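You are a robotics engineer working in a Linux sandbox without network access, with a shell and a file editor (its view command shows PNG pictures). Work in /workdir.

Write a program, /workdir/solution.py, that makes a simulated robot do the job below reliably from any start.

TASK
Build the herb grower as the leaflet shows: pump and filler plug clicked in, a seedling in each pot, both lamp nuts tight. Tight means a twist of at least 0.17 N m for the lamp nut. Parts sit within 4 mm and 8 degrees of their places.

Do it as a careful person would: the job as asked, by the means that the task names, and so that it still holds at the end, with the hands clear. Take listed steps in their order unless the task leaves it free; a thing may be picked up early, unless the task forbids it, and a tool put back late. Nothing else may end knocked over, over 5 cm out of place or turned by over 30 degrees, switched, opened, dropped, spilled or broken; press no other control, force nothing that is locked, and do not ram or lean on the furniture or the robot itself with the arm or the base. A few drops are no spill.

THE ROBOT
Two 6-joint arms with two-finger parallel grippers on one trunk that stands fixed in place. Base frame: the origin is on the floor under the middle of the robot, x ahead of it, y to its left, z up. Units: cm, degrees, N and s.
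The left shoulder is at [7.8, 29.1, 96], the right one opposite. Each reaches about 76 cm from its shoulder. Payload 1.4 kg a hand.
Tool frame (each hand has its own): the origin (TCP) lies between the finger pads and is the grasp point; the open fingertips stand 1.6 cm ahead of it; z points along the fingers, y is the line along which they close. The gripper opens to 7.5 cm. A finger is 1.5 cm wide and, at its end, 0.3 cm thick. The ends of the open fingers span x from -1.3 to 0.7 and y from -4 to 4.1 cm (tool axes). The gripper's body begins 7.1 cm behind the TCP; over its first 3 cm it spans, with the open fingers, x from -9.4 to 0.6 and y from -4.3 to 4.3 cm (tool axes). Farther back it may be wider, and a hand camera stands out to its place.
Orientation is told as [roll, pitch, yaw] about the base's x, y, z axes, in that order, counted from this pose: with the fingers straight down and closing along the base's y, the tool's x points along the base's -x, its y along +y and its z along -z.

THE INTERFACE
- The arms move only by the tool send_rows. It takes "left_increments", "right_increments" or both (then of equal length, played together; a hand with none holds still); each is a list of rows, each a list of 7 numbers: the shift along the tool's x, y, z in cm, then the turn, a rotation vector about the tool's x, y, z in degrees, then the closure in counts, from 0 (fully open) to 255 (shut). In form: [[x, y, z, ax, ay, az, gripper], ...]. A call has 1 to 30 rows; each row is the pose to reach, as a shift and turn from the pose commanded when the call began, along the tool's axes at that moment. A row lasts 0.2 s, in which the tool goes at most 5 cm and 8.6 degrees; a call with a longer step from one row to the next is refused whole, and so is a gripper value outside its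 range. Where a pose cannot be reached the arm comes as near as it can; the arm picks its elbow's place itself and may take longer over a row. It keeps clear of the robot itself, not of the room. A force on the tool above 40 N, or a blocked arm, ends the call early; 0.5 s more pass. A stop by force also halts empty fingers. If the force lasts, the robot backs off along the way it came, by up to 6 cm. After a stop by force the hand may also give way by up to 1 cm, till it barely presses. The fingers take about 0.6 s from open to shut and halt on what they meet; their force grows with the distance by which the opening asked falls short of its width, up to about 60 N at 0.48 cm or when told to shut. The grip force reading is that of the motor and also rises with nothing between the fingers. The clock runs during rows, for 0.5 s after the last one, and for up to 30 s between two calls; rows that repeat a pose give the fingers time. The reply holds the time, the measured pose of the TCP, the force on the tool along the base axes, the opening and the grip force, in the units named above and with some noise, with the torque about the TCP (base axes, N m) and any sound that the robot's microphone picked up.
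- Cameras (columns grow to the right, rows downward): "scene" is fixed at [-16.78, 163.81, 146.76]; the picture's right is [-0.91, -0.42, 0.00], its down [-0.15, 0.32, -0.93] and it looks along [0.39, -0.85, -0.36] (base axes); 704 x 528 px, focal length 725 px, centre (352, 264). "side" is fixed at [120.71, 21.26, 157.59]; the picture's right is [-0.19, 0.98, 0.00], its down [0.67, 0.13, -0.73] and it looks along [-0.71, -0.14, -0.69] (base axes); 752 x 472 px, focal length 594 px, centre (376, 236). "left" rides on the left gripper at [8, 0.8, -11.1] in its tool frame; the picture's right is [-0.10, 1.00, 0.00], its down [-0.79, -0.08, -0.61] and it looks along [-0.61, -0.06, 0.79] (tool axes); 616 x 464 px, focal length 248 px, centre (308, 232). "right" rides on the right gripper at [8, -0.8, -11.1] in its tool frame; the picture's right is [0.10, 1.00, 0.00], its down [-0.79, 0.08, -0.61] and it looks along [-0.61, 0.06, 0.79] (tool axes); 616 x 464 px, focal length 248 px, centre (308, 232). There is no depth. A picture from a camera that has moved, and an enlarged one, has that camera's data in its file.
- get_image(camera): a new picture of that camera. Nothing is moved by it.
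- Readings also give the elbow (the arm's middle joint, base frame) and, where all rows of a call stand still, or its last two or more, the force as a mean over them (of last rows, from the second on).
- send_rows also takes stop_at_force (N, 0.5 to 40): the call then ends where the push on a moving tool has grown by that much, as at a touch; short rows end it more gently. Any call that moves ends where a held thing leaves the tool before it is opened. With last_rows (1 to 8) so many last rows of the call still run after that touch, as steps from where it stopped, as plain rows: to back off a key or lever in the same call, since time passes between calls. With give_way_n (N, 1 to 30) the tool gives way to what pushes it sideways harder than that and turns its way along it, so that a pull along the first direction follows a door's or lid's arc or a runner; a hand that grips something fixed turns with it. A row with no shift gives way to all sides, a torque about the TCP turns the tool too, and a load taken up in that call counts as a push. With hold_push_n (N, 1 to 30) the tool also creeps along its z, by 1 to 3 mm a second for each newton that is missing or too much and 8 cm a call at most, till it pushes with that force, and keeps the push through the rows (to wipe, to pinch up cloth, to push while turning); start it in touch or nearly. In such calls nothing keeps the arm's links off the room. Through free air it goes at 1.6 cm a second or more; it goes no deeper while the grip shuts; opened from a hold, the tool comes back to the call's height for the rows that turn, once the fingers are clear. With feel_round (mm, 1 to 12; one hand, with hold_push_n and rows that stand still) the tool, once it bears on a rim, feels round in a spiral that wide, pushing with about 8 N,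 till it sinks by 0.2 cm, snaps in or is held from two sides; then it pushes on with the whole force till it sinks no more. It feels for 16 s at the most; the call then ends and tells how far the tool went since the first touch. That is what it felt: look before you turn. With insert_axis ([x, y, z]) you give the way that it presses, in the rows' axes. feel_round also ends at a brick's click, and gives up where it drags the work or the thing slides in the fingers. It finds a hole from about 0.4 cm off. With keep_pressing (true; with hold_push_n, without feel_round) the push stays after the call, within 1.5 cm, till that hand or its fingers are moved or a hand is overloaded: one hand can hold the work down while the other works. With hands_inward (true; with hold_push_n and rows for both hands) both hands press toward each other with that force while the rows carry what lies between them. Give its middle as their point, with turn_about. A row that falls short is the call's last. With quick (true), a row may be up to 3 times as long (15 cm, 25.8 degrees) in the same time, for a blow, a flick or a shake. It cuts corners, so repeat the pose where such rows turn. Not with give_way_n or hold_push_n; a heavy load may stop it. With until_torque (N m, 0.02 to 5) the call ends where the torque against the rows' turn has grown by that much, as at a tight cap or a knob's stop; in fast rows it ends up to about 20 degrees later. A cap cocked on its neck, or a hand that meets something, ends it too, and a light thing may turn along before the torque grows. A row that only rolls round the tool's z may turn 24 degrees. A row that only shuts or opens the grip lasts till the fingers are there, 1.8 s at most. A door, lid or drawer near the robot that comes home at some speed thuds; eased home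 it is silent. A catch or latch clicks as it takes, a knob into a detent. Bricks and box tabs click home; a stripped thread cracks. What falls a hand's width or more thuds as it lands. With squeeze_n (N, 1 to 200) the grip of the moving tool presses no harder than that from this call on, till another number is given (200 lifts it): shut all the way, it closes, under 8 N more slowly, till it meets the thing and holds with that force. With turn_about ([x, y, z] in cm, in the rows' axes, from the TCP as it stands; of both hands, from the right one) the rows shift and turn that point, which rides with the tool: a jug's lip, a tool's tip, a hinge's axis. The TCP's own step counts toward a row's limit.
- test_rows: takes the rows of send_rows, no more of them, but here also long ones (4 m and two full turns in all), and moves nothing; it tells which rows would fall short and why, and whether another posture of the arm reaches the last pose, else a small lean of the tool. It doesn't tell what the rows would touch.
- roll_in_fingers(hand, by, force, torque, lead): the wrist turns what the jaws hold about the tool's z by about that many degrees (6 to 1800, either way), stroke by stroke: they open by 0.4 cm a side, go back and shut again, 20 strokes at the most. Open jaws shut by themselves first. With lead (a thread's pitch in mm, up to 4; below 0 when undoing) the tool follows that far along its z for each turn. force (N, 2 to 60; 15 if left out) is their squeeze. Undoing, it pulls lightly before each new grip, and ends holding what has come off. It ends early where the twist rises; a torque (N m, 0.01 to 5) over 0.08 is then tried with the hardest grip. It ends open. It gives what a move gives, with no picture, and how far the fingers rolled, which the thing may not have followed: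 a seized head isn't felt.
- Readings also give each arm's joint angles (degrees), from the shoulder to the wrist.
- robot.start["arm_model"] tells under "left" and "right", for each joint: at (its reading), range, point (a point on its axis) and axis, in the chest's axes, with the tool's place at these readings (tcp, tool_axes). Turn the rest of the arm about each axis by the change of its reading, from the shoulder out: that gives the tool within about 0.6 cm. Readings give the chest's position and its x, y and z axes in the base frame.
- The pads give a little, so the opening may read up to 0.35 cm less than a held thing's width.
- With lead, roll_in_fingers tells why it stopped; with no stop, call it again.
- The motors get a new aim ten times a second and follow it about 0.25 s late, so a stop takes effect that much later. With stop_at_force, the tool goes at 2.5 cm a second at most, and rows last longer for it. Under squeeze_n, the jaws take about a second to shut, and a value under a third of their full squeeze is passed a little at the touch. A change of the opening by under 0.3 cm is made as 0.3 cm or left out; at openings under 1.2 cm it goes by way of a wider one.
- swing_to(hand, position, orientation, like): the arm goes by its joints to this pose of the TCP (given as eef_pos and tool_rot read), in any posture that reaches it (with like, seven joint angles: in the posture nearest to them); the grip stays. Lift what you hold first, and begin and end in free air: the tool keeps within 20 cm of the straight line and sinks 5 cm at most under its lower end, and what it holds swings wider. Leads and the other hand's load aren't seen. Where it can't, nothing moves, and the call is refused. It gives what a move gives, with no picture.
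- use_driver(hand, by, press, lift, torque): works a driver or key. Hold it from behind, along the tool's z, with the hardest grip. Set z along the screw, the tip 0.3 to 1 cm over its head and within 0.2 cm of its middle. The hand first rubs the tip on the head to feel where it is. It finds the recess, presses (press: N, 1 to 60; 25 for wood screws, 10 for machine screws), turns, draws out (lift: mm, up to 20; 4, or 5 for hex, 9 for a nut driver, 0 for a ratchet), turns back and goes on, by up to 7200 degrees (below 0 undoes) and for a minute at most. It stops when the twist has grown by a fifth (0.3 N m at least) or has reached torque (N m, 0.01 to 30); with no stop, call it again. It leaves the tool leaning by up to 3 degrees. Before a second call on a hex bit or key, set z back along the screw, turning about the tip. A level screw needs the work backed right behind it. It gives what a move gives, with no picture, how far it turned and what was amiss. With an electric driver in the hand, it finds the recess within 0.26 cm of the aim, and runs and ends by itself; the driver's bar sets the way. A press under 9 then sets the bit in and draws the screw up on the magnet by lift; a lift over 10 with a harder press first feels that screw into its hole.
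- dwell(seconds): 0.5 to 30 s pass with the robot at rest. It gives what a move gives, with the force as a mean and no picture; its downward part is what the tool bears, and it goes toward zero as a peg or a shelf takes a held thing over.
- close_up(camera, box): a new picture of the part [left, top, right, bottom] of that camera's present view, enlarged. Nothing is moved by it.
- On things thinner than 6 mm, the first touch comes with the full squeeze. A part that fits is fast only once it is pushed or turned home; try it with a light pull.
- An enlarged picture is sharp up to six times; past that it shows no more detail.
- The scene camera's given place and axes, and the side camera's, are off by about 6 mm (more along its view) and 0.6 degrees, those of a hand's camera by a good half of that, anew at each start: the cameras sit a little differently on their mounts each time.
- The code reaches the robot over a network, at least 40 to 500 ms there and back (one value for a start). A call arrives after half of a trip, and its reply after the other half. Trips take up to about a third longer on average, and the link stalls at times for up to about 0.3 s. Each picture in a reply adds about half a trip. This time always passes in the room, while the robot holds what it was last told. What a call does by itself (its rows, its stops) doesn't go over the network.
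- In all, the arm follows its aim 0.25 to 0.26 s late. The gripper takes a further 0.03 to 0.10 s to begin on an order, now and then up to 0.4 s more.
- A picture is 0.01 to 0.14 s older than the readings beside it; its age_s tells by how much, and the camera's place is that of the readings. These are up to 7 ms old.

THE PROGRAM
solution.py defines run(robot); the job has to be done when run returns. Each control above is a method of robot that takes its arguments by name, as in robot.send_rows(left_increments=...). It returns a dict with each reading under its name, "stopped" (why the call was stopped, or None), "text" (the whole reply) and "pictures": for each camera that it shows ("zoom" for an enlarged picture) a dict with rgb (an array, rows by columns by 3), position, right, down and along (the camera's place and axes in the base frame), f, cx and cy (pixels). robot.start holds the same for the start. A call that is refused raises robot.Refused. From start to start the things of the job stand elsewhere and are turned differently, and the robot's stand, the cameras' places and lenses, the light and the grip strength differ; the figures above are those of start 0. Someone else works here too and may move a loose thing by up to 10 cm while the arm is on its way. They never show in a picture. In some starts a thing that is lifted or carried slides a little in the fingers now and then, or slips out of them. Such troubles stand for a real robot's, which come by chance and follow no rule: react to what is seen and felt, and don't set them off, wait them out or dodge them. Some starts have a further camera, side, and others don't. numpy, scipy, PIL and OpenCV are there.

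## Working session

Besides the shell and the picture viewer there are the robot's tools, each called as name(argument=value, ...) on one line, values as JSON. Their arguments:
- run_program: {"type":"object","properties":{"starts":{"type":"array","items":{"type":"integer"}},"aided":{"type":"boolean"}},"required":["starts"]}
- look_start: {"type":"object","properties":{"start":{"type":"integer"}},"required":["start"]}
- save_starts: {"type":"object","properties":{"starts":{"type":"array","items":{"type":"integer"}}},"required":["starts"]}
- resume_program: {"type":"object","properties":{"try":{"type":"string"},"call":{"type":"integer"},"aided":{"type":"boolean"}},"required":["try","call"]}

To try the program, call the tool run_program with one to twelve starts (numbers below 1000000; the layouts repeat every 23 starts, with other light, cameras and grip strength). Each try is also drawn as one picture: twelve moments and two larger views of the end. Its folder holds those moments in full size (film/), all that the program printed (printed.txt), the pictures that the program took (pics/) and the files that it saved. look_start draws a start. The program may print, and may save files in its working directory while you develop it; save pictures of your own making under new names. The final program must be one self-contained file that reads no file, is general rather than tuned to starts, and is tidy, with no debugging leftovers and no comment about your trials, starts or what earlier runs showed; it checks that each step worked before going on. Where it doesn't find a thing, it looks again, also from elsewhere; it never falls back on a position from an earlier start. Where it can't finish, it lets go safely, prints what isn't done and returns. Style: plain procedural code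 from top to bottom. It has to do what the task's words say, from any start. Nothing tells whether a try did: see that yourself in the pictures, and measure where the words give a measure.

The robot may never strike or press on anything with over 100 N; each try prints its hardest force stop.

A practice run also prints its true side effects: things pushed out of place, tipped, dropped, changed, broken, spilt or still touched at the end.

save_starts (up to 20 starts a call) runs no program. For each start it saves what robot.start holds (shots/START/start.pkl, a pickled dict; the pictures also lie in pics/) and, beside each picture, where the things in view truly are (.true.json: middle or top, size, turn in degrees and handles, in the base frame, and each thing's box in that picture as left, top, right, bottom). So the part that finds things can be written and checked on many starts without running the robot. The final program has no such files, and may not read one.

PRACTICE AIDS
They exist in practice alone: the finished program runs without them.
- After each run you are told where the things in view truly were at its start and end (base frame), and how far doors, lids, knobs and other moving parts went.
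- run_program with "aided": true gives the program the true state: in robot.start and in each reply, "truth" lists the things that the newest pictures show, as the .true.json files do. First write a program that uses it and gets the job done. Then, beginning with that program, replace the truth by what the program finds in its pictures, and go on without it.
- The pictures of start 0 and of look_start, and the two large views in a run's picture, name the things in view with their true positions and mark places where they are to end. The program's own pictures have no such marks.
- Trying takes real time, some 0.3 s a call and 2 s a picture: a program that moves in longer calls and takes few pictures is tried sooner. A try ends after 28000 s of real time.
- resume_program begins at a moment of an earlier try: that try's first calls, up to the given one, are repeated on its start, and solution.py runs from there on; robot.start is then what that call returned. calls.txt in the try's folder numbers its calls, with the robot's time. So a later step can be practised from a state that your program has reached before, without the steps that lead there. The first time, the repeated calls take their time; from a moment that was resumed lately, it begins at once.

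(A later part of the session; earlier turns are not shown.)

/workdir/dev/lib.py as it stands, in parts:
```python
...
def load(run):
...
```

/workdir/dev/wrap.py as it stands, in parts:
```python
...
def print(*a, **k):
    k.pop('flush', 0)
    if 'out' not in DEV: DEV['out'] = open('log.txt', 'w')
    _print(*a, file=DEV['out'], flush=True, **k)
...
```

```bash
cd /workdir; for r in 032_start4 032_start10; do echo == $r; grep -E 'take |fingers' runs/$r/log.txt | cut -c1-80 | head -70; done
```

```text
== 032_start4
[75 107s] take pump left 53.42 [47.22 54.69 75.08] tilt 92 tool [-0.03  0.1  -0.
[82 120s]    fingers 2.59 44.9 [0.12 0.16 0.59]
[83 121s]    fingers 2.59 44.2 [1.18 0.9  0.99]
[89 132s]    fingers 4.3 0.1 [ 0.33  0.09 -0.18]
[99 144s] take pump left 37.64 [46.64 56.96 74.99] tilt 91 tool [ 0.6  -0.5  -0.
[106 160s]    fingers 2.59 45.6 [-1.18 -1.42  0.24]
[107 161s]    fingers 2.59 45.2 [-0.69 -0.95  0.19]
[113 175s]    fingers 4.27 0.1 [-0.55  0.66  0.65]
[115 177s] take pump left 18.5 [42.37 15.95 76.99] tilt 0 tool [ 0.17  0.   -0.9
[122 191s]    fingers 2.59 45.4 [ 0.62 -0.16  0.37]
[123 192s]    fingers 2.59 45.2 [ 0.1  -0.41  0.74]
[139 227s]    fingers 3.6 0.1 [ 1.28 -0.76  0.06]
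[142 229s] take deck left 24.93 [64.51 34.42 76.28] tilt 0 tool [ 0.48 -0.13 -0.
[148 241s]    fingers 2.88 48.6 [-2.9  -0.01  0.56]
[149 242s]    fingers 2.88 48.4 [-2.12  0.3   0.21]
[164 271s]    fingers 3.77 0.0 [-0.87  0.42  0.27]
[167 273s] take plug left 19.06 [41.42 39.27 75.65] tilt 0 tool [ 0.  0. -1.] re
[177 293s] take plug left 19.06 [41.45 39.25 75.65] tilt 0 tool [ 0. -0. -1.] re
[183 308s]    fingers 2.88 50.0 [-1.08 -0.07  0.35]
[184 309s]    fingers 2.88 49.8 [-0.09  0.29 -0.13]
[198 340s]    fingers 3.7 0.1 [ 1.16 -0.36  0.26]
[201 342s] take pot left 19.36 [44.65 46.46 76.87] tilt 0 tool [ 0.28  0.32 -0.9
[207 361s]    fingers 4.42 6.7 [ 0.15 -0.42  0.02]
[208 362s]    fingers 4.42 6.5 [ 0.68 -0.07  0.59]
[216 379s]    fingers 5.33 0.1 [ 2.19 -1.3   0.62]
[219 381s] take pot left 18.74 [46.93 36.96 76.88] tilt 0 tool [ 0.27 -0.22 -0.9
[226 398s]    fingers 4.46 12.3 [-0.03  0.01  0.24]
[227 399s]    fingers 4.46 11.7 [ 0.   -0.11  0.51]
[236 414s]    fingers 5.35 0.1 [ 0.83 -0.73  0.5 ]
[239 416s] take pot left 17.79 [41.12 28.67 76.89] tilt 0 tool [ 0.07 -0.05 -1. 
[245 430s]    fingers 4.46 10.6 [ 0.56 -0.27  0.39]
[246 431s]    fingers 4.46 10.0 [ 0.9 -0.3  0.7]
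[254 446s]    fingers 5.38 0.0 [-0.22 -0.23  0.23]
[257 448s] take pot left 19.29 [34.47 16.37 75.79] tilt 74 tool [ 0.42 -0.03 -0.
[264 462s]    fingers 4.54 12.8 [-0.32  0.38 -0.07]
[265 462s]    fingers 4.54 12.6 [-0.07  0.47  0.13]
[273 478s]    fingers 5.33 0.0 [1.05 0.47 0.03]
[276 480s] take seedling left 22.14 [ 53.87 -15.51  78.11] tilt 0 tool [ 0.59 -0
[285 503s]    fingers 2.9 4.3 [-0.68  0.86 -0.12]
[286 504s]    fingers 2.9 3.8 [-1.19  1.54  0.11]
[294 518s]    fingers 3.72 0.0 [0.46 0.04 0.75]
[297 520s] take seedling right 20.97 [ 49.05 -39.77  77.22] tilt 0 tool [ 0.37 -
[305 543s]    fingers 2.88 3.2 [-0.47  0.03  0.27]
[306 544s]    fingers 2.88 4.1 [-0.13  0.19 -0.11]
[313 559s]    fingers 3.79 0.0 [-1.2  -1.07 -0.23]
[316 561s] take seedling right 19.95 [ 54.81 -42.31  77.22] tilt 0 tool [ 0.36 -
[322 580s]    fingers 2.83 5.7 [-0.2   0.02  0.13]
[323 581s]    fingers 2.83 5.6 [0.36 0.44 0.14]
[331 595s]    fingers 3.72 0.1 [0.38 0.18 0.21]
[334 597s] take seedling right 24.27 [ 61.29 -40.13  75.42] tilt 80 tool [ 0.24 
[342 615s]    fingers 2.9 4.4 [-1.57 -0.02  0.48]
[343 616s]    fingers 2.9 4.3 [-1.78  0.15 -0.2 ]
[360 646s]    fingers 3.7 0.0 [ 1.67 -0.37 -0.42]
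[363 648s] take post right 44.35 [ 60.56 -22.52  76.26] tilt 90 tool [ 0.42 -0. 
[371 674s]    fingers 1.32 46.8 [-2.21 -0.12 -0.13]
[372 676s]    fingers 1.32 45.9 [-0.97  0.07 -0.15]
[379 689s]    fingers 2.83 0.0 [0.62 0.43 0.46]
[381 692s] take post left 23.32 [42.07 12.57 75.44] tilt 89 tool [ 0.08 -0.56 -0
[388 709s]    fingers 1.32 44.5 [-1.07 -0.47  0.57]
[389 710s]    fingers 1.32 45.0 [-0.44  0.09  0.21]
[401 735s]    fingers 2.11 0.1 [ 0.58 -0.26  0.81]
[404 737s] take post right 43.62 [ 60.51 -29.02  76.25] tilt 90 tool [ 0.42 -0. 
[411 764s]    fingers 1.32 49.8 [-0.34 -0.52  0.92]
[412 765s]    fingers 1.32 50.2 [-0.1  -0.38  1.  ]
[418 774s]    fingers 2.81 0.1 [ 0.34 -0.2   0.09]
[420 776s] take post right 25.9 [ 46.87 -42.52  74.54] tilt 89 tool [ 0.01 -0.  
[427 786s]    fingers 1.32 45.1 [-0.41  0.11  0.95]
[428 787s]    fingers 1.32 45.2 [-1.22  0.39  0.33]
[440 810s]    fingers 2.11 0.0 [-0.87 -0.46  0.67]
[449 833s]    fingers 2.4 49.6 [-0.38 -0.23  1.17]
== 032_start10
[75 116s] take pump left 39.75 [53.76 58.07 75.35] tilt 92 tool [-0.17  0.71 -0.
[86 134s] take pump left 41.92 [53.83 58.1  75.2 ] tilt 91 tool [-0.06  0.73 -0.
[92 147s]    fingers 2.58 48.8 [0.06 0.31 0.52]
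[93 148s]    fingers 2.58 49.4 [-0.47 -0.04 -0.09]
[100 166s]    fingers 4.28 0.0 [ 0.33 -0.56  0.03]
[102 168s] take pump left 18.26 [42.48  8.28 77.1 ] tilt 0 tool [-0.05 -0.07 -1.
[113 189s] take pump left 18.22 [42.42  8.29 77.09] tilt 0 tool [-0.06 -0.06 -1.
[119 199s]    fingers 2.62 46.9 [-1.27  0.9   0.4 ]
[120 200s]    fingers 2.62 46.2 [-0.76  0.87  0.01]
[142 253s]    fingers 3.61 0.0 [-0.54 -0.22  0.55]
[145 255s] take deck left 24.78 [64.5  39.37 76.41] tilt 0 tool [ 0.43  0.25 -0.
[153 269s]    fingers 2.92 56.0 [-1.49 -0.46  0.05]
[154 270s]    fingers 2.92 56.2 [ 0.43 -0.61  0.77]
[167 293s]    fingers 3.72 0.1 [ 1.77 -1.22  0.55]
[170 294s] take plug left 18.97 [41.61 45.39 75.76] tilt 0 tool [ 0. -0. -1.] re
[180 317s] take plug left 18.97 [41.62 45.37 75.76] tilt 0 tool [ 0. -0. -1.] re
[190 338s] take plug left 18.97 [41.62 45.37 75.76] tilt 0 tool [-0.  0. -1.] re
[200 356s] take plug left 18.97 [41.62 45.38 75.76] tilt 0 tool [-0. -0. -1.] re
[206 374s]    fingers 2.9 55.5 [-1.82 -0.9   0.36]
[207 375s]    fingers 2.9 56.1 [-0.81 -0.7   0.25]
[220 402s]    fingers 3.7 0.1 [ 0.31  0.07 -0.23]
[223 404s] take pot left 18.82 [35.74 34.76 76.1 ] tilt 0 tool [ 0.24 -0.25 -0.9
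[229 426s]    fingers 4.52 13.0 [ 0.08  0.33 -0.06]
[230 427s]    fingers 4.52 13.2 [ 0.14 -0.19  0.02]
[238 442s]    fingers 5.32 0.0 [-2.52  1.69 -0.23]
[241 444s] take pot left 18.53 [41.7  52.49 77.02] tilt 0 tool [ 0.24  0.08 -0.9
[247 463s]    fingers 4.34 12.6 [-0.23  0.09  0.31]
[248 464s]    fingers 4.34 12.0 [-0.19 -0.33  0.71]
[255 479s]    fingers 5.35 0.1 [ 1.83 -0.88  0.3 ]
[258 481s] take pot left 18.04 [51.31 44.38 77.01] tilt 0 tool [ 0.12  0.13 -0.9
[264 499s]    fingers 4.52 13.8 [-0.61 -0.27  0.15]
[265 500s]    fingers 4.52 13.7 [0.88 0.28 0.08]
[272 516s]    fingers 5.32 0.1 [-0.22  0.43  0.68]
[275 518s] take pot left 17.92 [54.01 34.87 77.  ] tilt 0 tool [ 0.07 -0.05 -1. 
[281 531s]    fingers 4.56 7.9 [ 0.45 -0.26  0.51]
[282 532s]    fingers 4.56 7.8 [1.54 0.17 1.17]
[289 546s]    fingers 5.36 0.0 [ 1.26 -0.14  0.8 ]
[292 548s] take seedling left 20.01 [49.65 -9.24 78.21] tilt 0 tool [ 0.42 -0.27
[300 570s]    fingers 2.36 17.4 [ 0.32 -0.32  0.07]
[301 572s]    fingers 2.38 5.5 [ 0.73 -0.47  0.26]
[302 573s]    fingers 4.48 0.1 [ 0.38 -0.46  0.07]
[302 573s] TROUBLE the fingers missed the seedling
Trouble with the seedling: the fingers missed the seedling
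[312 594s] take seedling left 20.07 [49.61 -9.48 78.21] tilt 0 tool [ 0.23 -0.44
[324 633s] take seedling left 20.03 [49.75 -9.25 78.21] tilt 0 tool [ 0.48 -0.15
[336 672s] take seedling left 20.09 [49.67 -9.5  78.21] tilt 0 tool [ 0.47 -0.18
[348 709s] take seedling left 20.04 [49.67 -9.51 78.21] tilt 0 tool [ 0.38 -0.33
[360 747s] take seedling left 20.32 [49.69 -9.42 78.15] tilt 2 tool [ 0.38 -0.29
[372 787s] take seedling left 20.04 [49.64 -9.48 78.21] tilt 0 tool [ 0.48 -0.15
[384 825s] take seedling left 20.02 [49.82 -9.16 78.21] tilt 0 tool [ 0.31 -0.39
```

```bash
cd /workdir; cat > dev/t24.py <<'E'
import pickle,sys
s,L=pickle.load(open('runs/%s/log.pkl'%sys.argv[1],'rb'))
for n in map(int,sys.argv[2:]):
    name,kw,r=L[n-1]
    print(n,name,{k:(v if not k.endswith('increments') else [[round(x,2) for x in row] for row in v][:3]+[len(v)]) for k,v in kw.items()})
    print('\n'.join('    '+l for l in r['text'].split('\n') if not l.startswith(('truth','chest')) and 'elbow' not in l and 'joint' not in l)[:1500])
E
python dev/t24.py 032_start10 300 301; python dev/t24.py 032_start4 284 285
```

```text
300 send_rows {'left_increments': [[0.0, 0.0, 0.0, 0.0, 0.0, 0.0, 189], 1], 'squeeze_n': 5}
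    time: 570.5
    left_eef_pos: [49.38, -8.12, 79.34]
    left_tool_rot: [0.4, -25.7, -35.0]
    left_ft_force: [-5.3, 4.4, -1.0]
    left_mean force: [0.32, -0.32, 0.07]
    left_moment: [-0.02, -0.07, 0.03]
    left_grip_width: 2.36
    left_grip_force: 17.4
    right_eef_pos: [32.9, -35.39, 110.87]
    right_tool_rot: [-37.1, -48.1, 89.3]
    right_ft_force: [0.5, -0.4, -0.8]
    right_mean force: [0.43, -0.12, 0.26]
    right_moment: [0.02, 0.03, -0.05]
    right_grip_width: 7.5
    right_grip_force: 0.0
301 send_rows {'left_increments': [[0.0, 0.0, 0.0, 0.0, 0.0, 0.0, 189], 1], 'squeeze_n': 5}
    time: 571.7
    left_eef_pos: [49.46, -8.09, 79.33]
    left_tool_rot: [0.4, -25.8, -35.0]
    left_ft_force: [1.3, -1.3, -0.1]
    left_mean force: [0.73, -0.47, 0.26]
    left_moment: [0.0, -0.01, 0.01]
    left_grip_width: 2.38
    left_grip_force: 5.5
    right_eef_pos: [32.9, -35.38, 110.87]
    right_tool_rot: [-37.1, -48.1, 89.3]
    right_ft_force: [-0.1, -0.2, -0.4]
    right_mean force: [0.13, 0.11, 0.4]
    right_moment: [-0.02, -0.01, -0.05]
    right_grip_width: 7.5
    right_grip_force: 0.1
284 send_rows {'left_increments': [[-0.33, 0.02, -0.01, 0.0, -0.51, -0.2, 104], 1]}
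    time: 500.6
    left_eef_pos: [52.68, -16.51, 81.45]
    left_tool_rot: [-5.0, -49.3, -29.3]
    left_ft_force: [-3.5, 4.6, -0.8]
    left_moment: [-0.04, 0.0, -0.03]
    left_grip_width: 4.44
    left_grip_force: 0.1
    right_eef_pos: [32.89, -35.78, 111.28]
    right_tool_rot: [-42.3, -44.6, 95.5]
    right_ft_force: [0.0, -0.9, 1.2]
    right_moment: [0.01, -0.03, 0.02]
    right_grip_width: 7.49
    right_grip_force: 0.1
285 send_rows {'left_increments': [[0.0, 0.0, 0.0, 0.0, 0.0, 0.0, 189], 1], 'squeeze_n': 5}
    time: 502.7
    left_eef_pos: [52.65, -16.42, 81.41]
    left_tool_rot: [-4.9, -49.2, -29.2]
    left_ft_force: [-1.3, 1.8, 0.4]
    left_mean force: [-0.68, 0.86, -0.12]
    left_moment: [-0.02, 0.01, -0.04]
    left_grip_width: 2.9
    left_grip_force: 4.3
    right_eef_pos: [32.89, -35.79, 111.28]
    right_tool_rot: [-42.3, -44.6, 95.5]
    right_ft_force: [0.7, 0.0, -0.8]
    right_mean force: [0.47, -0.49, 0.44]
    right_moment: [0.01, 0.0, 0.03]
    right_grip_width: 7.49
    right_grip_force: 0.0
```

```bash
cd /workdir; cat dev/t16.py; cat dev/lib.py | head -120; grep -n balanced src/*.py dev/wrap.py dev/mock.py | cut -c1-170
```

```text
# offline: re-run detection on a logged run, save scene
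from lib import *
useall()
def views_of(run):
    R=Replay(run); begin(R); V=[]
    while R.i<len(R.log) and len(V)<44:
        n,k,r=R.log[R.i]
        if n=='send_rows':
            old={h:ARMS[h]['q'] for h in HANDS}
            for h in HANDS: ARMS[h]['way']=np.clip(ARMS[h]['way']+(joints_read(h,r)-old[h])/0.4,-1,1)
            ask('send_rows',**k)
        else: V.append(take(k['camera']))
    return R,[v for v in V if v['camera'] in HANDS]
if __name__=='__main__':
  for run in sys.argv[1:]:
    R,V=views_of('runs/'+run); find_ground(V); t=time.time(); find_parts(V); print('start',run,round(time.time()-t),missing(COUNTS)); compare(JOB['scene'],R.start['truth'])
import sys,json,glob,pickle,os
sys.path.insert(0,'/workdir/src'); sys.path.insert(0,'/workdir/dev')
from kin import *
from mont import mont
np.set_printoptions(precision=2,suppress=True,linewidth=200)
def load(run):
    run=glob.glob(f'/workdir/runs/{run:03d}_*')[0] if isinstance(run,int) else run
    L=pickle.load(open(run+'/log.pkl','rb'))
    fs=[f for f in sorted(glob.glob(run+'/pics/*.png')) if not os.path.basename(f).startswith('000')]
    P=[l for l in L if l['pics']]
    assert len(fs)==len(P),(len(fs),len(P))
    out=[]
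    for f,l in zip(fs,P):
        p=dict(list(l['pics'].values())[0]); p['file']=f; p['cam']=l['kw']['camera']; p['read']=l['read']; p['truth']=l['truth']; p['n']=l['n'];p['cmd']=l['cmd']
        p['C']=pose(p['position'],Rotation.from_matrix(np.array([p['right'],p['down'],p['along']]).T).as_matrix())
        out.append(p)
    return L,out
def proj(p,X,C=None):
    c=apply(inv(p['C'] if C is None else C),X)
    return np.stack([p['f']*c[...,0]/c[...,2]+p['cx']-0.5,p['f']*c[...,1]/c[...,2]+p['cy']-0.5],-1)
def rectify(p,T,ur,vr,s=20,C=None,gamma=1,grid=1,im=None):
    u,v=np.meshgrid(np.arange(ur[0],ur[1],1/s),np.arange(vr[0],vr[1],1/s))
    uv=proj(p,apply(T,np.stack([u,v,u*0],-1)),C).astype(np.float32)
    if im is None: im=cv2.imread(p['file'])
    o=cv2.remap(im,uv[...,0],uv[...,1],cv2.INTER_CUBIC)
    o=(255*(o/255.)**gamma).astype(np.uint8)
    g=o.copy()
    if grid:
      for a in np.arange(np.ceil(ur[0]/grid)*grid,ur[1],grid):
        x=int(round((a-ur[0])*s)); cv2.line(g,(x,0),(x,9999),(0,0,255) if abs(a)<1e-6 else (255,255,0),1); cv2.putText(o,'%g'%a,(x+1,10),0,0.33,(0,0,255),1)
      for a in np.arange(np.ceil(vr[0]/grid)*grid,vr[1],grid):
        y=int(round((a-vr[0])*s)); cv2.line(g,(0,y),(9999,y),(0,0,255) if abs(a)<1e-6 else (255,255,0),1); cv2.putText(o,'%g'%a,(1,y-1),0,0.33,(0,0,255),1)
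    return cv2.addWeighted(o,0.72,g,0.28,0)
def use(*fs):
    import __main__
    for f in fs: exec(compile(open('/workdir/'+f).read(),f,'exec'),__main__.__dict__)
def toview(p,eye=None):
    return dict(lab=cv2.cvtColor(cv2.GaussianBlur(cv2.imread(p['file']),(0,0),0.7),cv2.COLOR_BGR2Lab),f=p['f'],centre=np.array([p['cx'],p['cy']])-0.5,eye=eye or dict(T=p['C'].copy(),doubt=(1,1)),arms=[],p=p)
def draw(view,lines,s=1,project=None):
    import __main__
    im=cv2.resize(cv2.cvtColor(view['lab'],cv2.COLOR_Lab2BGR),None,fx=s,fy=s,interpolation=cv2.INTER_CUBIC)
    for l in lines:
        if l['view'] is view:
            px=(__main__.project(view,apply(l['body']['T'],l['local']))[0]+0.5)*s-0.5
            for q,g in zip(px,l.get('good',np.ones(len(px)))): cv2.circle(im,(int(q[0]*16),int(q[1]*16)),10,(255,255,0) if g else (0,0,255),-1,cv2.LINE_AA,4)
    return im
import time
SRC=['kin','geo','hand','parts','arms','see','fit','calib','survey','ground','find','plan','skills','seat','job']
def useall(): use(*[f'src/{f}.py' for f in SRC if os.path.exists(f'/workdir/src/{f}.py')])
class Done(Exception): pass
class Replay:
    class Refused(Exception): pass
    def __init__(s,run):
        s.run=run; s.start,s.log=pickle.load(open(run+'/log.pkl','rb')); s.i=0; s.k=0
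        s.fs=[f for f in sorted(glob.glob(run+'/pics/*.png')) if not os.path.basename(f).startswith('000_')]
    def __getattr__(s,name):
        def f(**kw):
            if s.i>=len(s.log): raise Done('end of log')
            n,k,r=s.log[s.i]; s.i+=1
            if n!=name or k.get('camera')!=kw.get('camera'): raise Done(f'diverged at {s.i}: {n} vs {name}')
            r=dict(r,pictures={c:dict(p) for c,p in r['pictures'].items()})
            for p in r['pictures'].values(): p['rgb']=cv2.imread(s.fs[s.k])[...,::-1].copy(); s.k+=1
            return r
        return f
def loadcal(s):
    import __main__ as m
    V,F,X,J,A,truth=pickle.load(open(f'/workdir/tmp/cal{s}.pkl','rb')); m.JOB.clear(); m.JOB.update(J); m.ARMS.update(A)
    B=m.robot_bodies('left')+m.robot_bodies('right')
    for v in V+F: v['arms']=[dict(b,T=T) for b,T in zip(B,v['arms'])]
    return V,F,X,truth

def overlay(view,bodies,scene=None,s=1):
    import __main__ as m
    im=cv2.resize(view['rgb'][...,::-1].copy(),None,fx=s,fy=s,interpolation=cv2.INTER_CUBIC)
    for b in bodies:
        l=m.outline(b,view,scene or bodies)
        if l:
            for q in (l['pixels']+0.5)*s-0.5: cv2.circle(im,(int(q[0]*16),int(q[1]*16)),10,(255,255,0),-1,cv2.LINE_AA,4)
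    return im
NAMES={'grower tank':'tank','pot deck':'deck','grow pot':'pot','seedling plug':'seedling','lamp post':'post','lamp bar':'bar','water pump':'pump','filler plug':'plug','lamp nut':'nut'}
def tcentre(b):
    return apply(b['T'],[0,0,3.35] if b['kind']=='seedling' else b['shape']['middle'])
def compare(scene,truth):
    tank=[b for b in scene if b['kind']=='tank'][0]; tt=[t for t in truth if t['name']=='grower tank'][0]
    off=np.array(tt['centre'])-tcentre(tank); pairs=[]
    for t in truth:
        c=[b for b in scene if b['kind']==NAMES.get(t['name'])]
        b=min(c,key=lambda b:np.linalg.norm(tcentre(b)+off-t['centre'])) if c else None
        if b is None or np.linalg.norm(tcentre(b)+off-t['centre'])>3: print('  MISSING',t['name'],t['centre'],t['tilt']); continue
        tilt=angle(b['T'][:3,2],UP)
        if abs(tilt-t['tilt'])>12: print('  TILT',t['name'],t['centre'],t['tilt'],round(tilt))
        pairs.append((b,t))
    return pairs
src/find.py:25:        rgb, weight = from_above(view, view["balanced"], z), from_above(view, cv2.erode(shown, None), z) * sharpness(view, z)
src/find.py:68:        rays, suits = unit(points[keep] - origin), colours_of(view["balanced"][v[keep], u[keep]])
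src/find.py:165:        suits = colours_of(view["balanced"][v, u])
src/fit.py:51:    rgb = sum(sample(line["view"]["balanced"], across + k * sideways) for k in (-1, 0, 1)) / 3
src/ground.py:92:        rgb = from_above(view, view["balanced"], high)
src/see.py:32:    """How well balanced pixels suit each of the named colours, from 0 to 1, along a last axis."""
src/see.py:51:    view["balanced"] = cv2.GaussianBlur(view["rgb"] * np.float32(JOB["lenses"][view["camera"]]["gain"]), (0, 0), 0.6)
dev/wrap.py:34:        im = np.uint8(255 * np.clip(v['balanced'][..., ::-1] / 255, 0, 1) ** 0.7).copy()
```

```bash
cd /workdir; cat dev/mock.py; sed -n 460,560p runs/032_start4/log.txt | cut -c1-200
```

```text
# crude offline robot, to catch errors in the program's logic
from lib import *
useall()
import t17, __main__ as M
t17.__dict__.update({k:v for k,v in M.__dict__.items() if not k.startswith('__')})
use('dev/wrap.py')
RGB=np.array([[40,40,42],[70,45,25],[90,180,110],[50,110,220],[225,225,225],[150,150,152],[170,145,100],[120,100,80]],float)
class Mock:
    class Refused(Exception): pass
    def __init__(s,n,chaos):
        s.rng=np.random.default_rng(n); t17.truth_scene(n,s.rng); s.start=JOB['robot'].start; s.chaos=chaos
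        for k in missing(COUNTS):
            b=dict(kind=k,shape=SHAPES[k]); b['T']=[T for T in free_rests(b,60) if T[2,2]>.9 and 35<T[0,3]<55 and abs(T[1,3])<45][0]; JOB['scene'].append(b); JOB['reply']=dict(JOB['reply'],time=JOB['reply']['time']+1)
        JOB['on table']=off_by(of_kind('table'),74)<4
        s.W=[dict(b) for b in JOB['scene']]; s.t=0
        s.A={h:dict(cmd=ARMS[h]['read'],read=ARMS[h]['read'],w=7.5,held=None,m=0) for h in HANDS}
    def true(s,h,T):
        q=joints_for(h,T); return q+joint_errors(h,q,ARMS[h]['way'])[0]
    def free(s,b,T):
        O=[o for o in s.W if o is not b]; B=dict(b,T=T)
        return clearances(apply(T,b['shape']['points']),O,1).min()>-0.03 and clearances(np.vstack([apply(o['T'],o['shape']['skin']) for o in O]),[B],1).min()>-0.03
    def reply(s,text='',stopped=None,pics={}):
        r=dict(time=s.t,text=text,stopped=stopped,pictures=pics,truth=[dict(name=[n for n in NAMES if NAMES[n]==b['kind']][0],centre=middle_of(b).round(2).tolist(),tilt=round(angle(b['T'][:3,2],UP)),yaw=np.degrees(np.arctan2(b['T'][1,0],b['T'][0,0]))) for b in s.W if b['kind'] in COUNTS])
        for h,a in s.A.items():
            q=joints_for(h,a['read']); S=SIDE[h]
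            r.update({h+'_eef_pos':a['read'][:3,3].tolist(),h+'_tool_rot':Rotation.from_matrix(a['read'][:3,:3]@FINGERS_DOWN).as_euler('xyz',degrees=True).tolist(),h+'_joint angles':[-S*q[0],q[1],0,q[2],q[3],S*q[4]+90,S*q[5]],h+'_grip_width':a['w'],h+'_grip_force':0,h+'_ft_force':[0,0,0],h+'_moment':[0,0,a['m']]})
        return r
    def fall(s,b):
        k=b['kind']; tilt=angle(b['T'][:3,2],UP); r=min(RESTS[k]+(0,),key=lambda x:abs(x-tilt))
        b['T']=shifted(about(middle_of(b),(r-tilt)*unit(np.cross(UP,b['T'][:3,2])))@b['T'],0.1*UP)
        for st in (0.15,0.02):
            while s.free(b,shifted(b['T'],-st*UP)) and b['T'][2,3]>60: b['T']=shifted(b['T'],-st*UP)
    def send_rows(s,**kw):
        text='';stopped=None
        for h,a in s.A.items():
            rows=kw.get(h+'_increments')
            if not rows: continue
            assert np.isfinite(rows).all() and len(rows)<=30
            P=[a['cmd']@pose(r[:3],turn(r[3:6])) for r in rows]; s.t+=.2*len(rows)+.7; want=7.5-rows[-1][6]/34.3; a['m']=0
            T0=chain(h,s.true(h,a['read']))[0]; b=a['held']
            if b and want>WIDTHS[b['kind']]:
                a['held']=None
                if not b.get('fixed'): s.fall(b)
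            elif not b and want<a['w']-.3:
                for o in s.W:
                    if o['kind'] in WIDTHS and want<WIDTHS[o['kind']]<a['w'] and clearances(apply(T0,[[0,y,PAD] for y in np.linspace(-1,1,21)*a['w']/2]),[o]).min()<0.1: a['held']=o; a['g']=inv(T0)@o['T']
            b=a['held']; a['w']=WIDTHS[b['kind']]-.05 if b else want
            spin=sum(turn_of(B@inv(A))[2] for A,B in zip([a['cmd']]+P,P))
            a['cmd']=P[-1]; a['read']=shifted(P[-1],s.rng.normal(0,.03,3)); T=chain(h,s.true(h,a['read']))[0]
            if b and b.get('fixed'):
                if b['kind']=='nut':
                    b['turned']=min(b['turned']-spin,2175 if s.sq(kw)<20 else 9999); a['m']=.06+max(0,b['turned']-2160)*.015; b['T']=shifted(b['T0'],-min(b['turned'],2160)/3600*UP)
                else: a['read']=shifted(a['read'],(b['T']-T@a['g'])[:3,3])
            elif b:
                B=T@a['g']; rise=0; tank=[o for o in s.W if o['kind']=='tank'][0]['T']; loc=apply(inv(tank),B[:3,3])
                stop={'pump':1.07,'plug':8.07,'nut':19.15}.get(b['kind'],-9); here=abs(loc[1])<.6 and abs(abs(loc[0])-15.2*(b['kind']=='nut'))<.6
                if not s.free(b,B) and not s.free(b,shifted(b['T'],[.5,0,.15])) and s.free(b,shifted(b['T'],[0,0,.15])): N=shifted(b['T'],(B-b['T'])[2,3]*UP); a['read']=N@inv(B)@a['read']; B=N
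                while rise<2.5 and (not s.free(b,shifted(B,rise*UP)) or (here and loc[2]+rise<stop)): rise+=.03
                a['read']=shifted(a['read'],rise*UP); b['T']=shifted(B,rise*UP)
                if here and loc[2]+rise<stop+.1:
                    if b['kind']=='nut' and spin<-40: b.update(fixed=1,turned=-spin,T0=pose(b['T'][:3,3]))
                    if b['kind']!='nut' and P[-1][2,3]-min(p[2,3] for p in P)>4: b.update(fixed=1,T=shifted(b['T'],-.3*UP)); text='heard: snap'
                if rise==0 and gap(T,T0)[0]>4 and s.rng.random()<s.chaos:
                    if s.rng.random()<.6: a['g']=shifted(about(PAD*UP,[0,s.rng.normal(0,8),0])@a['g'],[0,0,.3]); print('*** SLIDE')
                    else: a['held']=None; a['w']=want; s.fall(b); stopped='a held thing left the tool'; print('*** DROP',middle_of(b))
            elif gap(T,T0)[0]>10 and s.rng.random()<s.chaos:
                o=min((o for o in s.W if o['kind'] in WIDTHS),key=lambda o:math.dist(middle_of(o),T[:3,3]))
                for _ in range(20*(o['T'][2,3]<77 and not o.get('fixed') and math.dist(middle_of(o),T[:3,3])<9)):
                    N=shifted(about(middle_of(o),s.rng.normal(0,15)*UP)@o['T'],s.rng.uniform(-7,7,3)*[1,1,0])
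                    if s.free(o,shifted(N,.05*UP)): o['T']=N; s.fall(o); print('*** MOVED',o['kind'],middle_of(o)); break
        return s.reply(text,stopped)
    def sq(s,kw): s._sq=kw.get('squeeze_n',getattr(s,'_sq',200)); return s._sq
    def swing_to(s,hand,**kw): s.A[hand]['cmd']=s.A[hand]['read']; return s.reply()
    def dwell(s,seconds): return s.reply()
    def close_up(s,camera,box,name='zoom'):
        L=JOB['lenses'][camera]; z=616/(box[2]-box[0]); f=L['f']*z; c=(L['centre']+.5-box[:2])*z
        a=s.A[camera]; C=chain(camera,s.true(camera,a['read']))[0]@ARMS[camera]['mount']@seat_of(camera); R=a['read']@ARMS[camera]['mount']
        u,v=np.meshgrid(np.arange(.5,616,2),np.arange(.5,464,2)); rays=rays_of(dict(f=f,centre=c-.5,eye=dict(T=C)),np.c_[u.ravel(),v.ravel()])
        d,who,col=cast(C[:3,3],rays,s.W+[b for h in HANDS for b in arm_bodies(h,s.true(h,s.A[h]['read']),s.A[h]['w'])])
        X=(rays*d[:,None]).reshape(232,308,3); n=unit(np.cross(np.gradient(X,axis=0),np.gradient(X,axis=1))); sh=cv2.medianBlur(np.float32(.8+n@[.1,.07,.2]),3)
        im=cv2.resize(RGB[col].reshape(232,308,3)*sh[...,None],(616,464))
        return s.reply(pics={name:dict(rgb=np.uint8(im.clip(0,255)),position=R[:3,3],right=R[:3,0],down=R[:3,1],along=R[:3,2],f=f,cx=c[0],cy=c[1])})
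    def get_image(s,camera): return s.close_up(camera,np.array([0,0,616,464]),camera)
n=int(sys.argv[1]); R=Mock(n,float(sys.argv[2])); skip=sys.argv[3:]
os.makedirs('runs/mock%d'%n,exist_ok=True); os.chdir('runs/mock%d'%n); os.system('rm -f *')
def resumed(robot):
    JOB['robot']=robot; DEV['replay']=True
    for b in of_kind(*COUNTS): b['square']=True
    of_kind('tank')[0]['seat']=pose()
    for h in HANDS: face_tank(h)
    for kind,hk,xs,z,_ in STEPS:
        if not skip or kind==skip[0]: break
        for (host,x),b in zip(itertools.product(of_kind(hk),xs),of_kind(kind)):
            b.update(T=host['T']@pose([x,0,z]),seat=host['seat']@pose([x,0,z]),done=1); R.W[[o is b for o in JOB['scene']].index(True)].update(T=b['T'],fixed=1)
    return True
run(R)
[520 965s]    home [-0.01 -0.2  -0.06 -0.2  -0.02 -0.11] [-0.3  0.9  1.5]
[521 966s]    home [ 0.05 -0.1  -0.05 -0.22  0.08 -0.1 ] [-1.2  1.4  0. ]
[522 967s]    home [ 0.02  0.04 -0.02  0.08 -0.12  0.22] [-0.6  2.7  1.7]
[523 969s]    fingers 2.33 49.8 [-0.44  0.67  0.69]
[524 970s]    fingers 2.33 50.1 [-0.6   0.65  0.68]
[525 972s] kept holding nut
[528 977s]   slip? held 0.80 best 0.00 (0.0, 4.517745487845102e-06)
[528 977s]   refit nut n189 m0.98 w0.94 err [ 0.03 -0.11 -0.16] tilt 0.2/1 | post n94 m0.96 w0.86 err [ 0.01 -0.13 -0.15] tilt 0.1/0 |
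[533 987s]   slip? held 0.91 best 0.00 (0.09396060247118436, 0.25267461004119474)
[533 987s]   refit nut n207 m0.97 w0.94 err [ 0.15  0.08 -0.2 ] tilt 0.4/1 | post n103 m0.92 w0.47 err [ 0.14 -0.01 -0.12] tilt 0.1/0 |
[534 992s]  peck [-0.43  0.25] landed [ 0.02  0.2  -0.07] miss [-0.4   0.05 -0.72 -0.09  1.68  0.08] [ 1.  -0.3  3.7]
[535 995s]  peck [0. 0.] landed [ 0.05  0.04 -0.08] miss [ 0.   -0.04 -0.71  0.13  1.76  0.01] [ 3.8 -1.6  3.7]
[536 998s]  peck [-0.04 -0.03] landed [ 0.01 -0.05 -0.07] miss [ 0.    0.01 -0.73  0.17  1.59 -0.02] [ 1.3 -0.8  1.8]
[537 1002s]  peck [0.01 0.07] landed [-0.    0.1  -0.08] miss [ 0.06 -0.02 -0.71 -0.14  1.65 -0.07] [ 2.2 -1.7  3.6]
[538 1005s]  peck [ 0.05 -0.07] landed [-0.02 -0.09 -0.09] miss [ 0.12  0.02 -0.71  0.1   1.46  0.05] [ 0.9 -0.1  1.8]
[541 1008s]   slip? held 0.90 best 0.00 (0.014468449314607907, 0.0906847851851044)
[541 1008s]   refit nut n208 m0.98 w0.95 err [ 0.18  0.08 -0.14] tilt 0.2/0 | post n105 m0.95 w0.40 err [ 0.13 -0.03 -0.13] tilt 0.1/0 |
[542 1012s]  peck [-0.43  0.25] landed [ 0.04  0.33 -0.08] miss [-0.43 -0.08 -0.72  0.11  1.44 -0.17] [ 3.4 -1.8  2.7]
[543 1015s]  peck [-0.  0.] landed [ 0.19 -0.04 -0.1 ] miss [-0.15  0.04 -0.7   0.15  1.34  0.05] [ 1.8 -0.6  2.9]
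[544 1019s]  peck [0.09 0.06] landed [ 0.09  0.02 -0.11] miss [ 0.04  0.04 -0.68 -0.07  1.34  0.  ] [ 3.  -2.4  2.6]
[545 1022s]  peck [-0.03 -0.12] landed [-0.13 -0.06 -0.12] miss [ 0.14 -0.06 -0.68 -0.01  1.23  0.14] [ 2.1 -0.4  1.5]
[546 1025s]  peck [-0.06  0.12] landed [-0.02  0.11 -0.1 ] miss [ 0.01  0.02 -0.7  -0.21  1.51  0.01] [ 1.7 -1.4  2.8]
[549 1028s]   slip? held 0.89 best 0.00 (0.0632580955448243, 0.19678345122391397)
[549 1028s]   refit nut n204 m0.98 w0.93 err [ 0.13  0.14 -0.23] tilt 0.4/1 | post n110 m0.95 w0.70 err [ 0.11 -0.02 -0.13] tilt 0.1/0 |
[550 1032s]  peck [-0.43  0.25] landed [-0.03  0.13 -0.11] miss [-0.36  0.12 -0.68  0.08  1.41 -0.11] [ 2.3 -0.8  3.7]
[551 1036s]  peck [ 0. -0.] landed [ 0.17  0.06 -0.1 ] miss [-0.13 -0.06 -0.69 -0.03  1.22 -0.24] [ 1.2 -1.   3.4]
[552 1039s]  peck [-0.14 -0.06] landed [-0.12 -0.03 -0.13] miss [ 0.02 -0.03 -0.67  0.33  1.31 -0.26] [ 1.3 -0.5  3.5]
[553 1042s]  peck [0.07 0.14] landed [-0.1   0.08 -0.1 ] miss [ 0.21  0.06 -0.69  0.28  1.35  0.03] [ 1.5 -1.4  2.9]
[554 1045s]  peck [ 0.05 -0.16] landed [-0.09 -0.16 -0.1 ] miss [ 0.16 -0.01 -0.7   0.43  0.77 -0.07] [ 0.8 -0.5  3. ]
[557 1048s]   slip? held 0.92 best 0.00 (0.05579850165116178, 0.09057468697991757)
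[557 1048s]   refit nut n209 m0.97 w0.94 err [ 0.18  0.13 -0.18] tilt 0.4/0 | post n99 m0.90 w0.38 err [ 0.15  0.06 -0.15] tilt 0.1/0 |
[558 1052s]  peck [-0.43  0.25] landed [ 0.06  0.21 -0.06] miss [-0.44  0.04 -0.74  0.14  1.78 -0.05] [ 3.3 -1.8  3.4]
[559 1056s]  peck [-0.  0.] landed [-0.   -0.   -0.11] miss [ 0.05 -0.   -0.69  0.27  1.66 -0.06] [-2.3  0.7  2.1]
[560 1059s]  peck [0.18 0.04] landed [ 0.2  -0.02 -0.08] miss [ 0.02  0.05 -0.72  0.2   1.44  0.14] [ 1.3 -0.5  3. ]
[561 1062s]  peck [-0.11 -0.15] landed [-0.12 -0.08 -0.08] miss [ 0.05 -0.08 -0.72  0.11  1.29  0.02] [ 1.4 -1.   2.2]
[562 1065s]  peck [-0.03  0.19] landed [ 0.14  0.18 -0.08] miss [-0.11  0.01 -0.71 -0.04  1.85  0.08] [ 1.6 -1.6  4.1]
[565 1068s]   slip? held 0.92 best 0.00 (0.023100978701251794, 0.0448347646537956)
[565 1068s]   refit nut n200 m0.98 w0.94 err [ 0.16  0.02 -0.16] tilt 0.3/0 | post n108 m0.97 w0.85 err [ 0.13 -0.03 -0.15] tilt 0.1/0 |
[566 1072s]  peck [-0.43  0.25] landed [-0.    0.17 -0.04] miss [-0.39  0.08 -0.75 -0.04  1.57  0.05] [ 3.4 -0.7  4.4]
[567 1076s]  peck [ 0. -0.] landed [ 0.18  0.03 -0.05] miss [-0.13 -0.03 -0.75  0.02  1.53 -0.23] [ 1.8 -1.2  3.7]
[568 1079s]  peck [-0.21 -0.01] landed [-0.08  0.07 -0.07] miss [-0.07 -0.07 -0.72 -0.13  1.66  0.04] [ 2.3 -0.9  3.6]
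[569 1082s]  peck [0.15 0.15] landed [-0.05  0.1  -0.05] miss [ 0.25  0.04 -0.74  0.08  1.59  0.03] [1.2 0.1 3.2]
[570 1086s]  peck [-0.01 -0.22] landed [-0.17 -0.1  -0.07] miss [ 0.2  -0.12 -0.73  0.16  1.39 -0.11] [-1.6  0.5  1.4]
[570 1086s] TROUBLE the nut doesn't go into its seat
Trouble with the nut: the nut doesn't go into its seat
[572 1089s] kept holding nut
[575 1095s]   slip? held 0.90 best 0.00 (0.021935635661447756, 0.08398857350936981)
[575 1095s]   refit nut n184 m0.99 w0.99 err [ 0.1  -0.1  -0.13] tilt 0.3/0 | post n97 m0.97 w0.83 err [ 0.12 -0.09 -0.12] tilt 0.1/0 |
[580 1106s]   slip? held 0.91 best 0.00 (0.03797128512487542, 0.08891688978276331)
[580 1106s]   refit nut n198 m0.97 w0.90 err [ 0.17  0.01 -0.25] tilt 0.2/1 | post n109 m0.94 w0.50 err [ 0.05 -0.21 -0.08] tilt 0.1/0 |
[581 1110s]  peck [-0.43  0.25] landed [ 0.02  0.17 -0.14] miss [-0.4   0.07 -0.66  0.12  1.81 -0.17] [0.7 0.3 1.5]
[582 1114s]  peck [0. 0.] landed [-0.07  0.1  -0.14] miss [ 0.12 -0.1  -0.65  0.12  1.58 -0.17] [ 0.9 -2.3  3.1]
[583 1117s]  peck [-0.04 -0.03] landed [ 0.16  0.01 -0.11] miss [-0.16 -0.04 -0.68 -0.07  1.41 -0.15] [ 1.7 -0.8  4.6]
[584 1120s]  peck [0.01 0.07] landed [-0.22 -0.06 -0.13] miss [ 0.27  0.12 -0.67  0.33  1.31 -0.02] [ 1.3 -0.3  1.1]
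[585 1123s]  peck [ 0.05 -0.07] landed [ 0.22 -0.06 -0.12] miss [-0.12 -0.02 -0.68  0.22  1.54  0.02] [ 2.2 -1.5  3.3]
[588 1126s]   slip? held 0.91 best 0.00 (0.02719922080007985, 0.17033216474793036)
[588 1126s]   refit nut n203 m0.98 w0.94 err [ 0.22  0.02 -0.15] tilt 0.2/0 | post n108 m0.96 w0.78 err [ 0.06 -0.18 -0.09] tilt 0.1/0 |
[589 1130s]  peck [-0.43  0.25] landed [ 0.    0.25 -0.12] miss [-0.39  0.   -0.67  0.12  1.7   0.05] [0.2 0.3 4.2]
[590 1134s]  peck [-0.  0.] landed [-0.01  0.11 -0.1 ] miss [ 0.05 -0.11 -0.69  0.22  1.5  -0.17] [ 1.3 -0.3  2.1]
[591 1137s]  peck [0.09 0.06] landed [ 0.15  0.12 -0.11] miss [-0.01 -0.07 -0.68  0.16  1.61 -0.11] [ 1.4 -1.3  4.9]
[592 1140s]  peck [-0.03 -0.12] landed [ 0.16 -0.09 -0.09] miss [-0.14 -0.02 -0.7  -0.18  1.68 -0.24] [ 2.6 -2.1  5.5]
[593 1144s]  peck [-0.06  0.12] landed [-0.24  0.12 -0.1 ] miss [ 0.23  0.   -0.69 -0.13  1.73  0.01] [ 0.8 -1.2  2.8]
[596 1146s]   slip? held 0.90 best 0.00 (0.03841413273338436, 0.1829495256176305)
[596 1146s]   refit nut n206 m0.98 w0.93 err [ 0.19  0.07 -0.18] tilt 0.3/0 | post n107 m0.95 w0.78 err [ 0.05 -0.18 -0.09] tilt 0.1/0 |
[597 1151s]  peck [-0.43  0.25] landed [-0.09  0.25 -0.09] miss [-0.3  -0.01 -0.7   0.11  1.4   0.04] [ 1.3 -2.   4.1]
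[598 1154s]  peck [ 0. -0.] landed [ 0.25  0.03 -0.12] miss [-0.21 -0.03 -0.68  0.12  1.48  0.03] [ 3.1 -1.3  3.1]
[599 1157s]  peck [-0.14 -0.06] landed [-0.1  -0.08 -0.12] miss [ 0.    0.01 -0.67  0.21  1.27 -0.11] [ 1.2 -1.2  3.5]
[600 1161s]  peck [0.07 0.14] landed [-0.07  0.1  -0.1 ] miss [ 0.18  0.04 -0.7   0.32  1.42  0.04] [ 0.8 -0.4  3.3]
[601 1164s]  peck [ 0.05 -0.16] landed [ 0.02 -0.02 -0.07] miss [ 0.06 -0.14 -0.73  0.03  1.11 -0.19] [ 4.  -2.5  2.6]
[604 1166s]   slip? held 0.91 best 0.00 (0.036931814358550474, 0.20448943852411908)
[604 1166s]   refit nut n203 m0.98 w0.93 err [ 0.21  0.18 -0.2 ] tilt 0.2/0 | post n109 m0.95 w0.78 err [ 0.07 -0.11 -0.11] tilt 0.1/0 |
[605 1171s]  peck [-0.43  0.25] landed [-0.06  0.23 -0.08] miss [-0.32  0.01 -0.71  0.27  1.64  0.1 ] [ 4.4 -1.6  4.4]
[606 1174s]  peck [-0.  0.] landed [ 0.26  0.09 -0.06] miss [-0.22 -0.08 -0.73 -0.45  1.55  0.18] [ 2.5 -1.7  4.8]
[607 1177s]  peck [0.18 0.04] landed [-0.06  0.01 -0.11] miss [ 0.28  0.04 -0.68 -0.22  1.37  0.1 ] [ 2.3 -0.5  3.5]
[608 1181s]  peck [-0.11 -0.15] landed [ 0.05 -0.21 -0.11] miss [-0.11  0.06 -0.68 -0.15  1.59 -0.  ] [ 2.5 -1.2  3.1]
[609 1184s]  peck [-0.03  0.19] landed [-0.04  0.08 -0.11] miss [ 0.06  0.11 -0.68  0.16  1.44  0.05] [ 2.2 -2.2  2.8]
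[612 1187s]   slip? held 0.90 best 0.00 (0.033845861811410916, 0.23232275181277123)
[612 1187s]   refit nut n209 m0.97 w0.93 err [ 0.13  0.07 -0.17] tilt 0.2/0 | post n105 m0.96 w0.74 err [ 0.06 -0.21 -0.11] tilt 0.1/0 |
[613 1191s]  peck [-0.43  0.25] landed [-0.03  0.26 -0.08] miss [-0.36 -0.   -0.71 -0.13  1.38 -0.05] [ 3.9 -2.6  3. ]
[614 1194s]  peck [ 0. -0.] landed [-0.05 -0.04 -0.07] miss [ 0.09  0.04 -0.72  0.09  1.2   0.14] [ 3.6 -0.8  3.6]
[615 1198s]  peck [-0.21 -0.01] landed [-0.12 -0.05 -0.11] miss [-0.04  0.04 -0.68  0.05  1.4   0.08] [1.1 0.  2.4]
[616 1201s]  peck [0.15 0.15] landed [ 0.21  0.15 -0.11] miss [-0.02 -0.   -0.68  0.02  1.24  0.03] [ 1.7 -0.8  2.5]
[617 1204s]  peck [-0.01 -0.22] landed [-0.01 -0.17 -0.12] miss [ 0.04 -0.05 -0.68  0.17  1.43 -0.06] [ 1.2 -0.7  2.6]
[617 1204s] TROUBLE the nut doesn't go into its seat
Trouble with the nut: the nut doesn't go into its seat
[621 1213s]   slip? held 0.89 best 0.00 (0.04293585139330094, 0.3104803909013136)
[621 1213s]   refit nut n130 m0.99 w0.94 err [ 0.3   0.03 -0.16] tilt 0.6/0 |
[622 1215s]    home [-0.1  -0.07 -0.15  0.16  0.17  0.13] [ 0.1 -0.7  1.8]
[624 1218s]    fingers 3.79 0.1 [-0.02 -0.25  0.84]
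[626 1220s]   refit nut n242 m0.98 w0.84 err [ 0.   -0.07 -0.15] tilt 0.4/0 |
[626 1220s] take nut left 21.48 [44.7  31.43 75.35] tilt 0 tool [ 0.51  0.38 -0.77] rest False
[628 1223s]   refit nut n242 m0.97 w0.83 err [-0.03 -0.07 -0.15] tilt 0.8/0 |
[629 1225s]    home [-0.17 -0.03 -0.21 -0.06  0.5   0.17] [-0.5 -0.3  1.7]
[630 1226s]    home [-0.12 -0.12 -0.24 -0.06  0.5   0.13] [-0.4 -1.2  1.9]
[631 1227s]    home [ 0.06  0.04 -0.   -0.08  0.1   0.31] [-0.4  0.5  1.9]
[632 1229s]    fingers 2.28 50.5 [-1.12  0.02  0.68]
[633 1230s]    fingers 2.28 49.8 [-0.52  0.19  0.56]
[634 1232s] kept holding nut
[637 1237s]   slip? held 0.82 best 0.00 (0.0, 0.0)
[637 1237s]   refit nut n183 m0.98 w0.92 err [-0.04 -0.1  -0.19] tilt 0.4/1 | post n94 m0.93 w0.87 err [ 0.03 -0.19 -0.15] tilt 0.1/0 |
[642 1248s]   slip? held 0.89 best 0.00 (0.11299925690087013, 0.09484167025097429)
```

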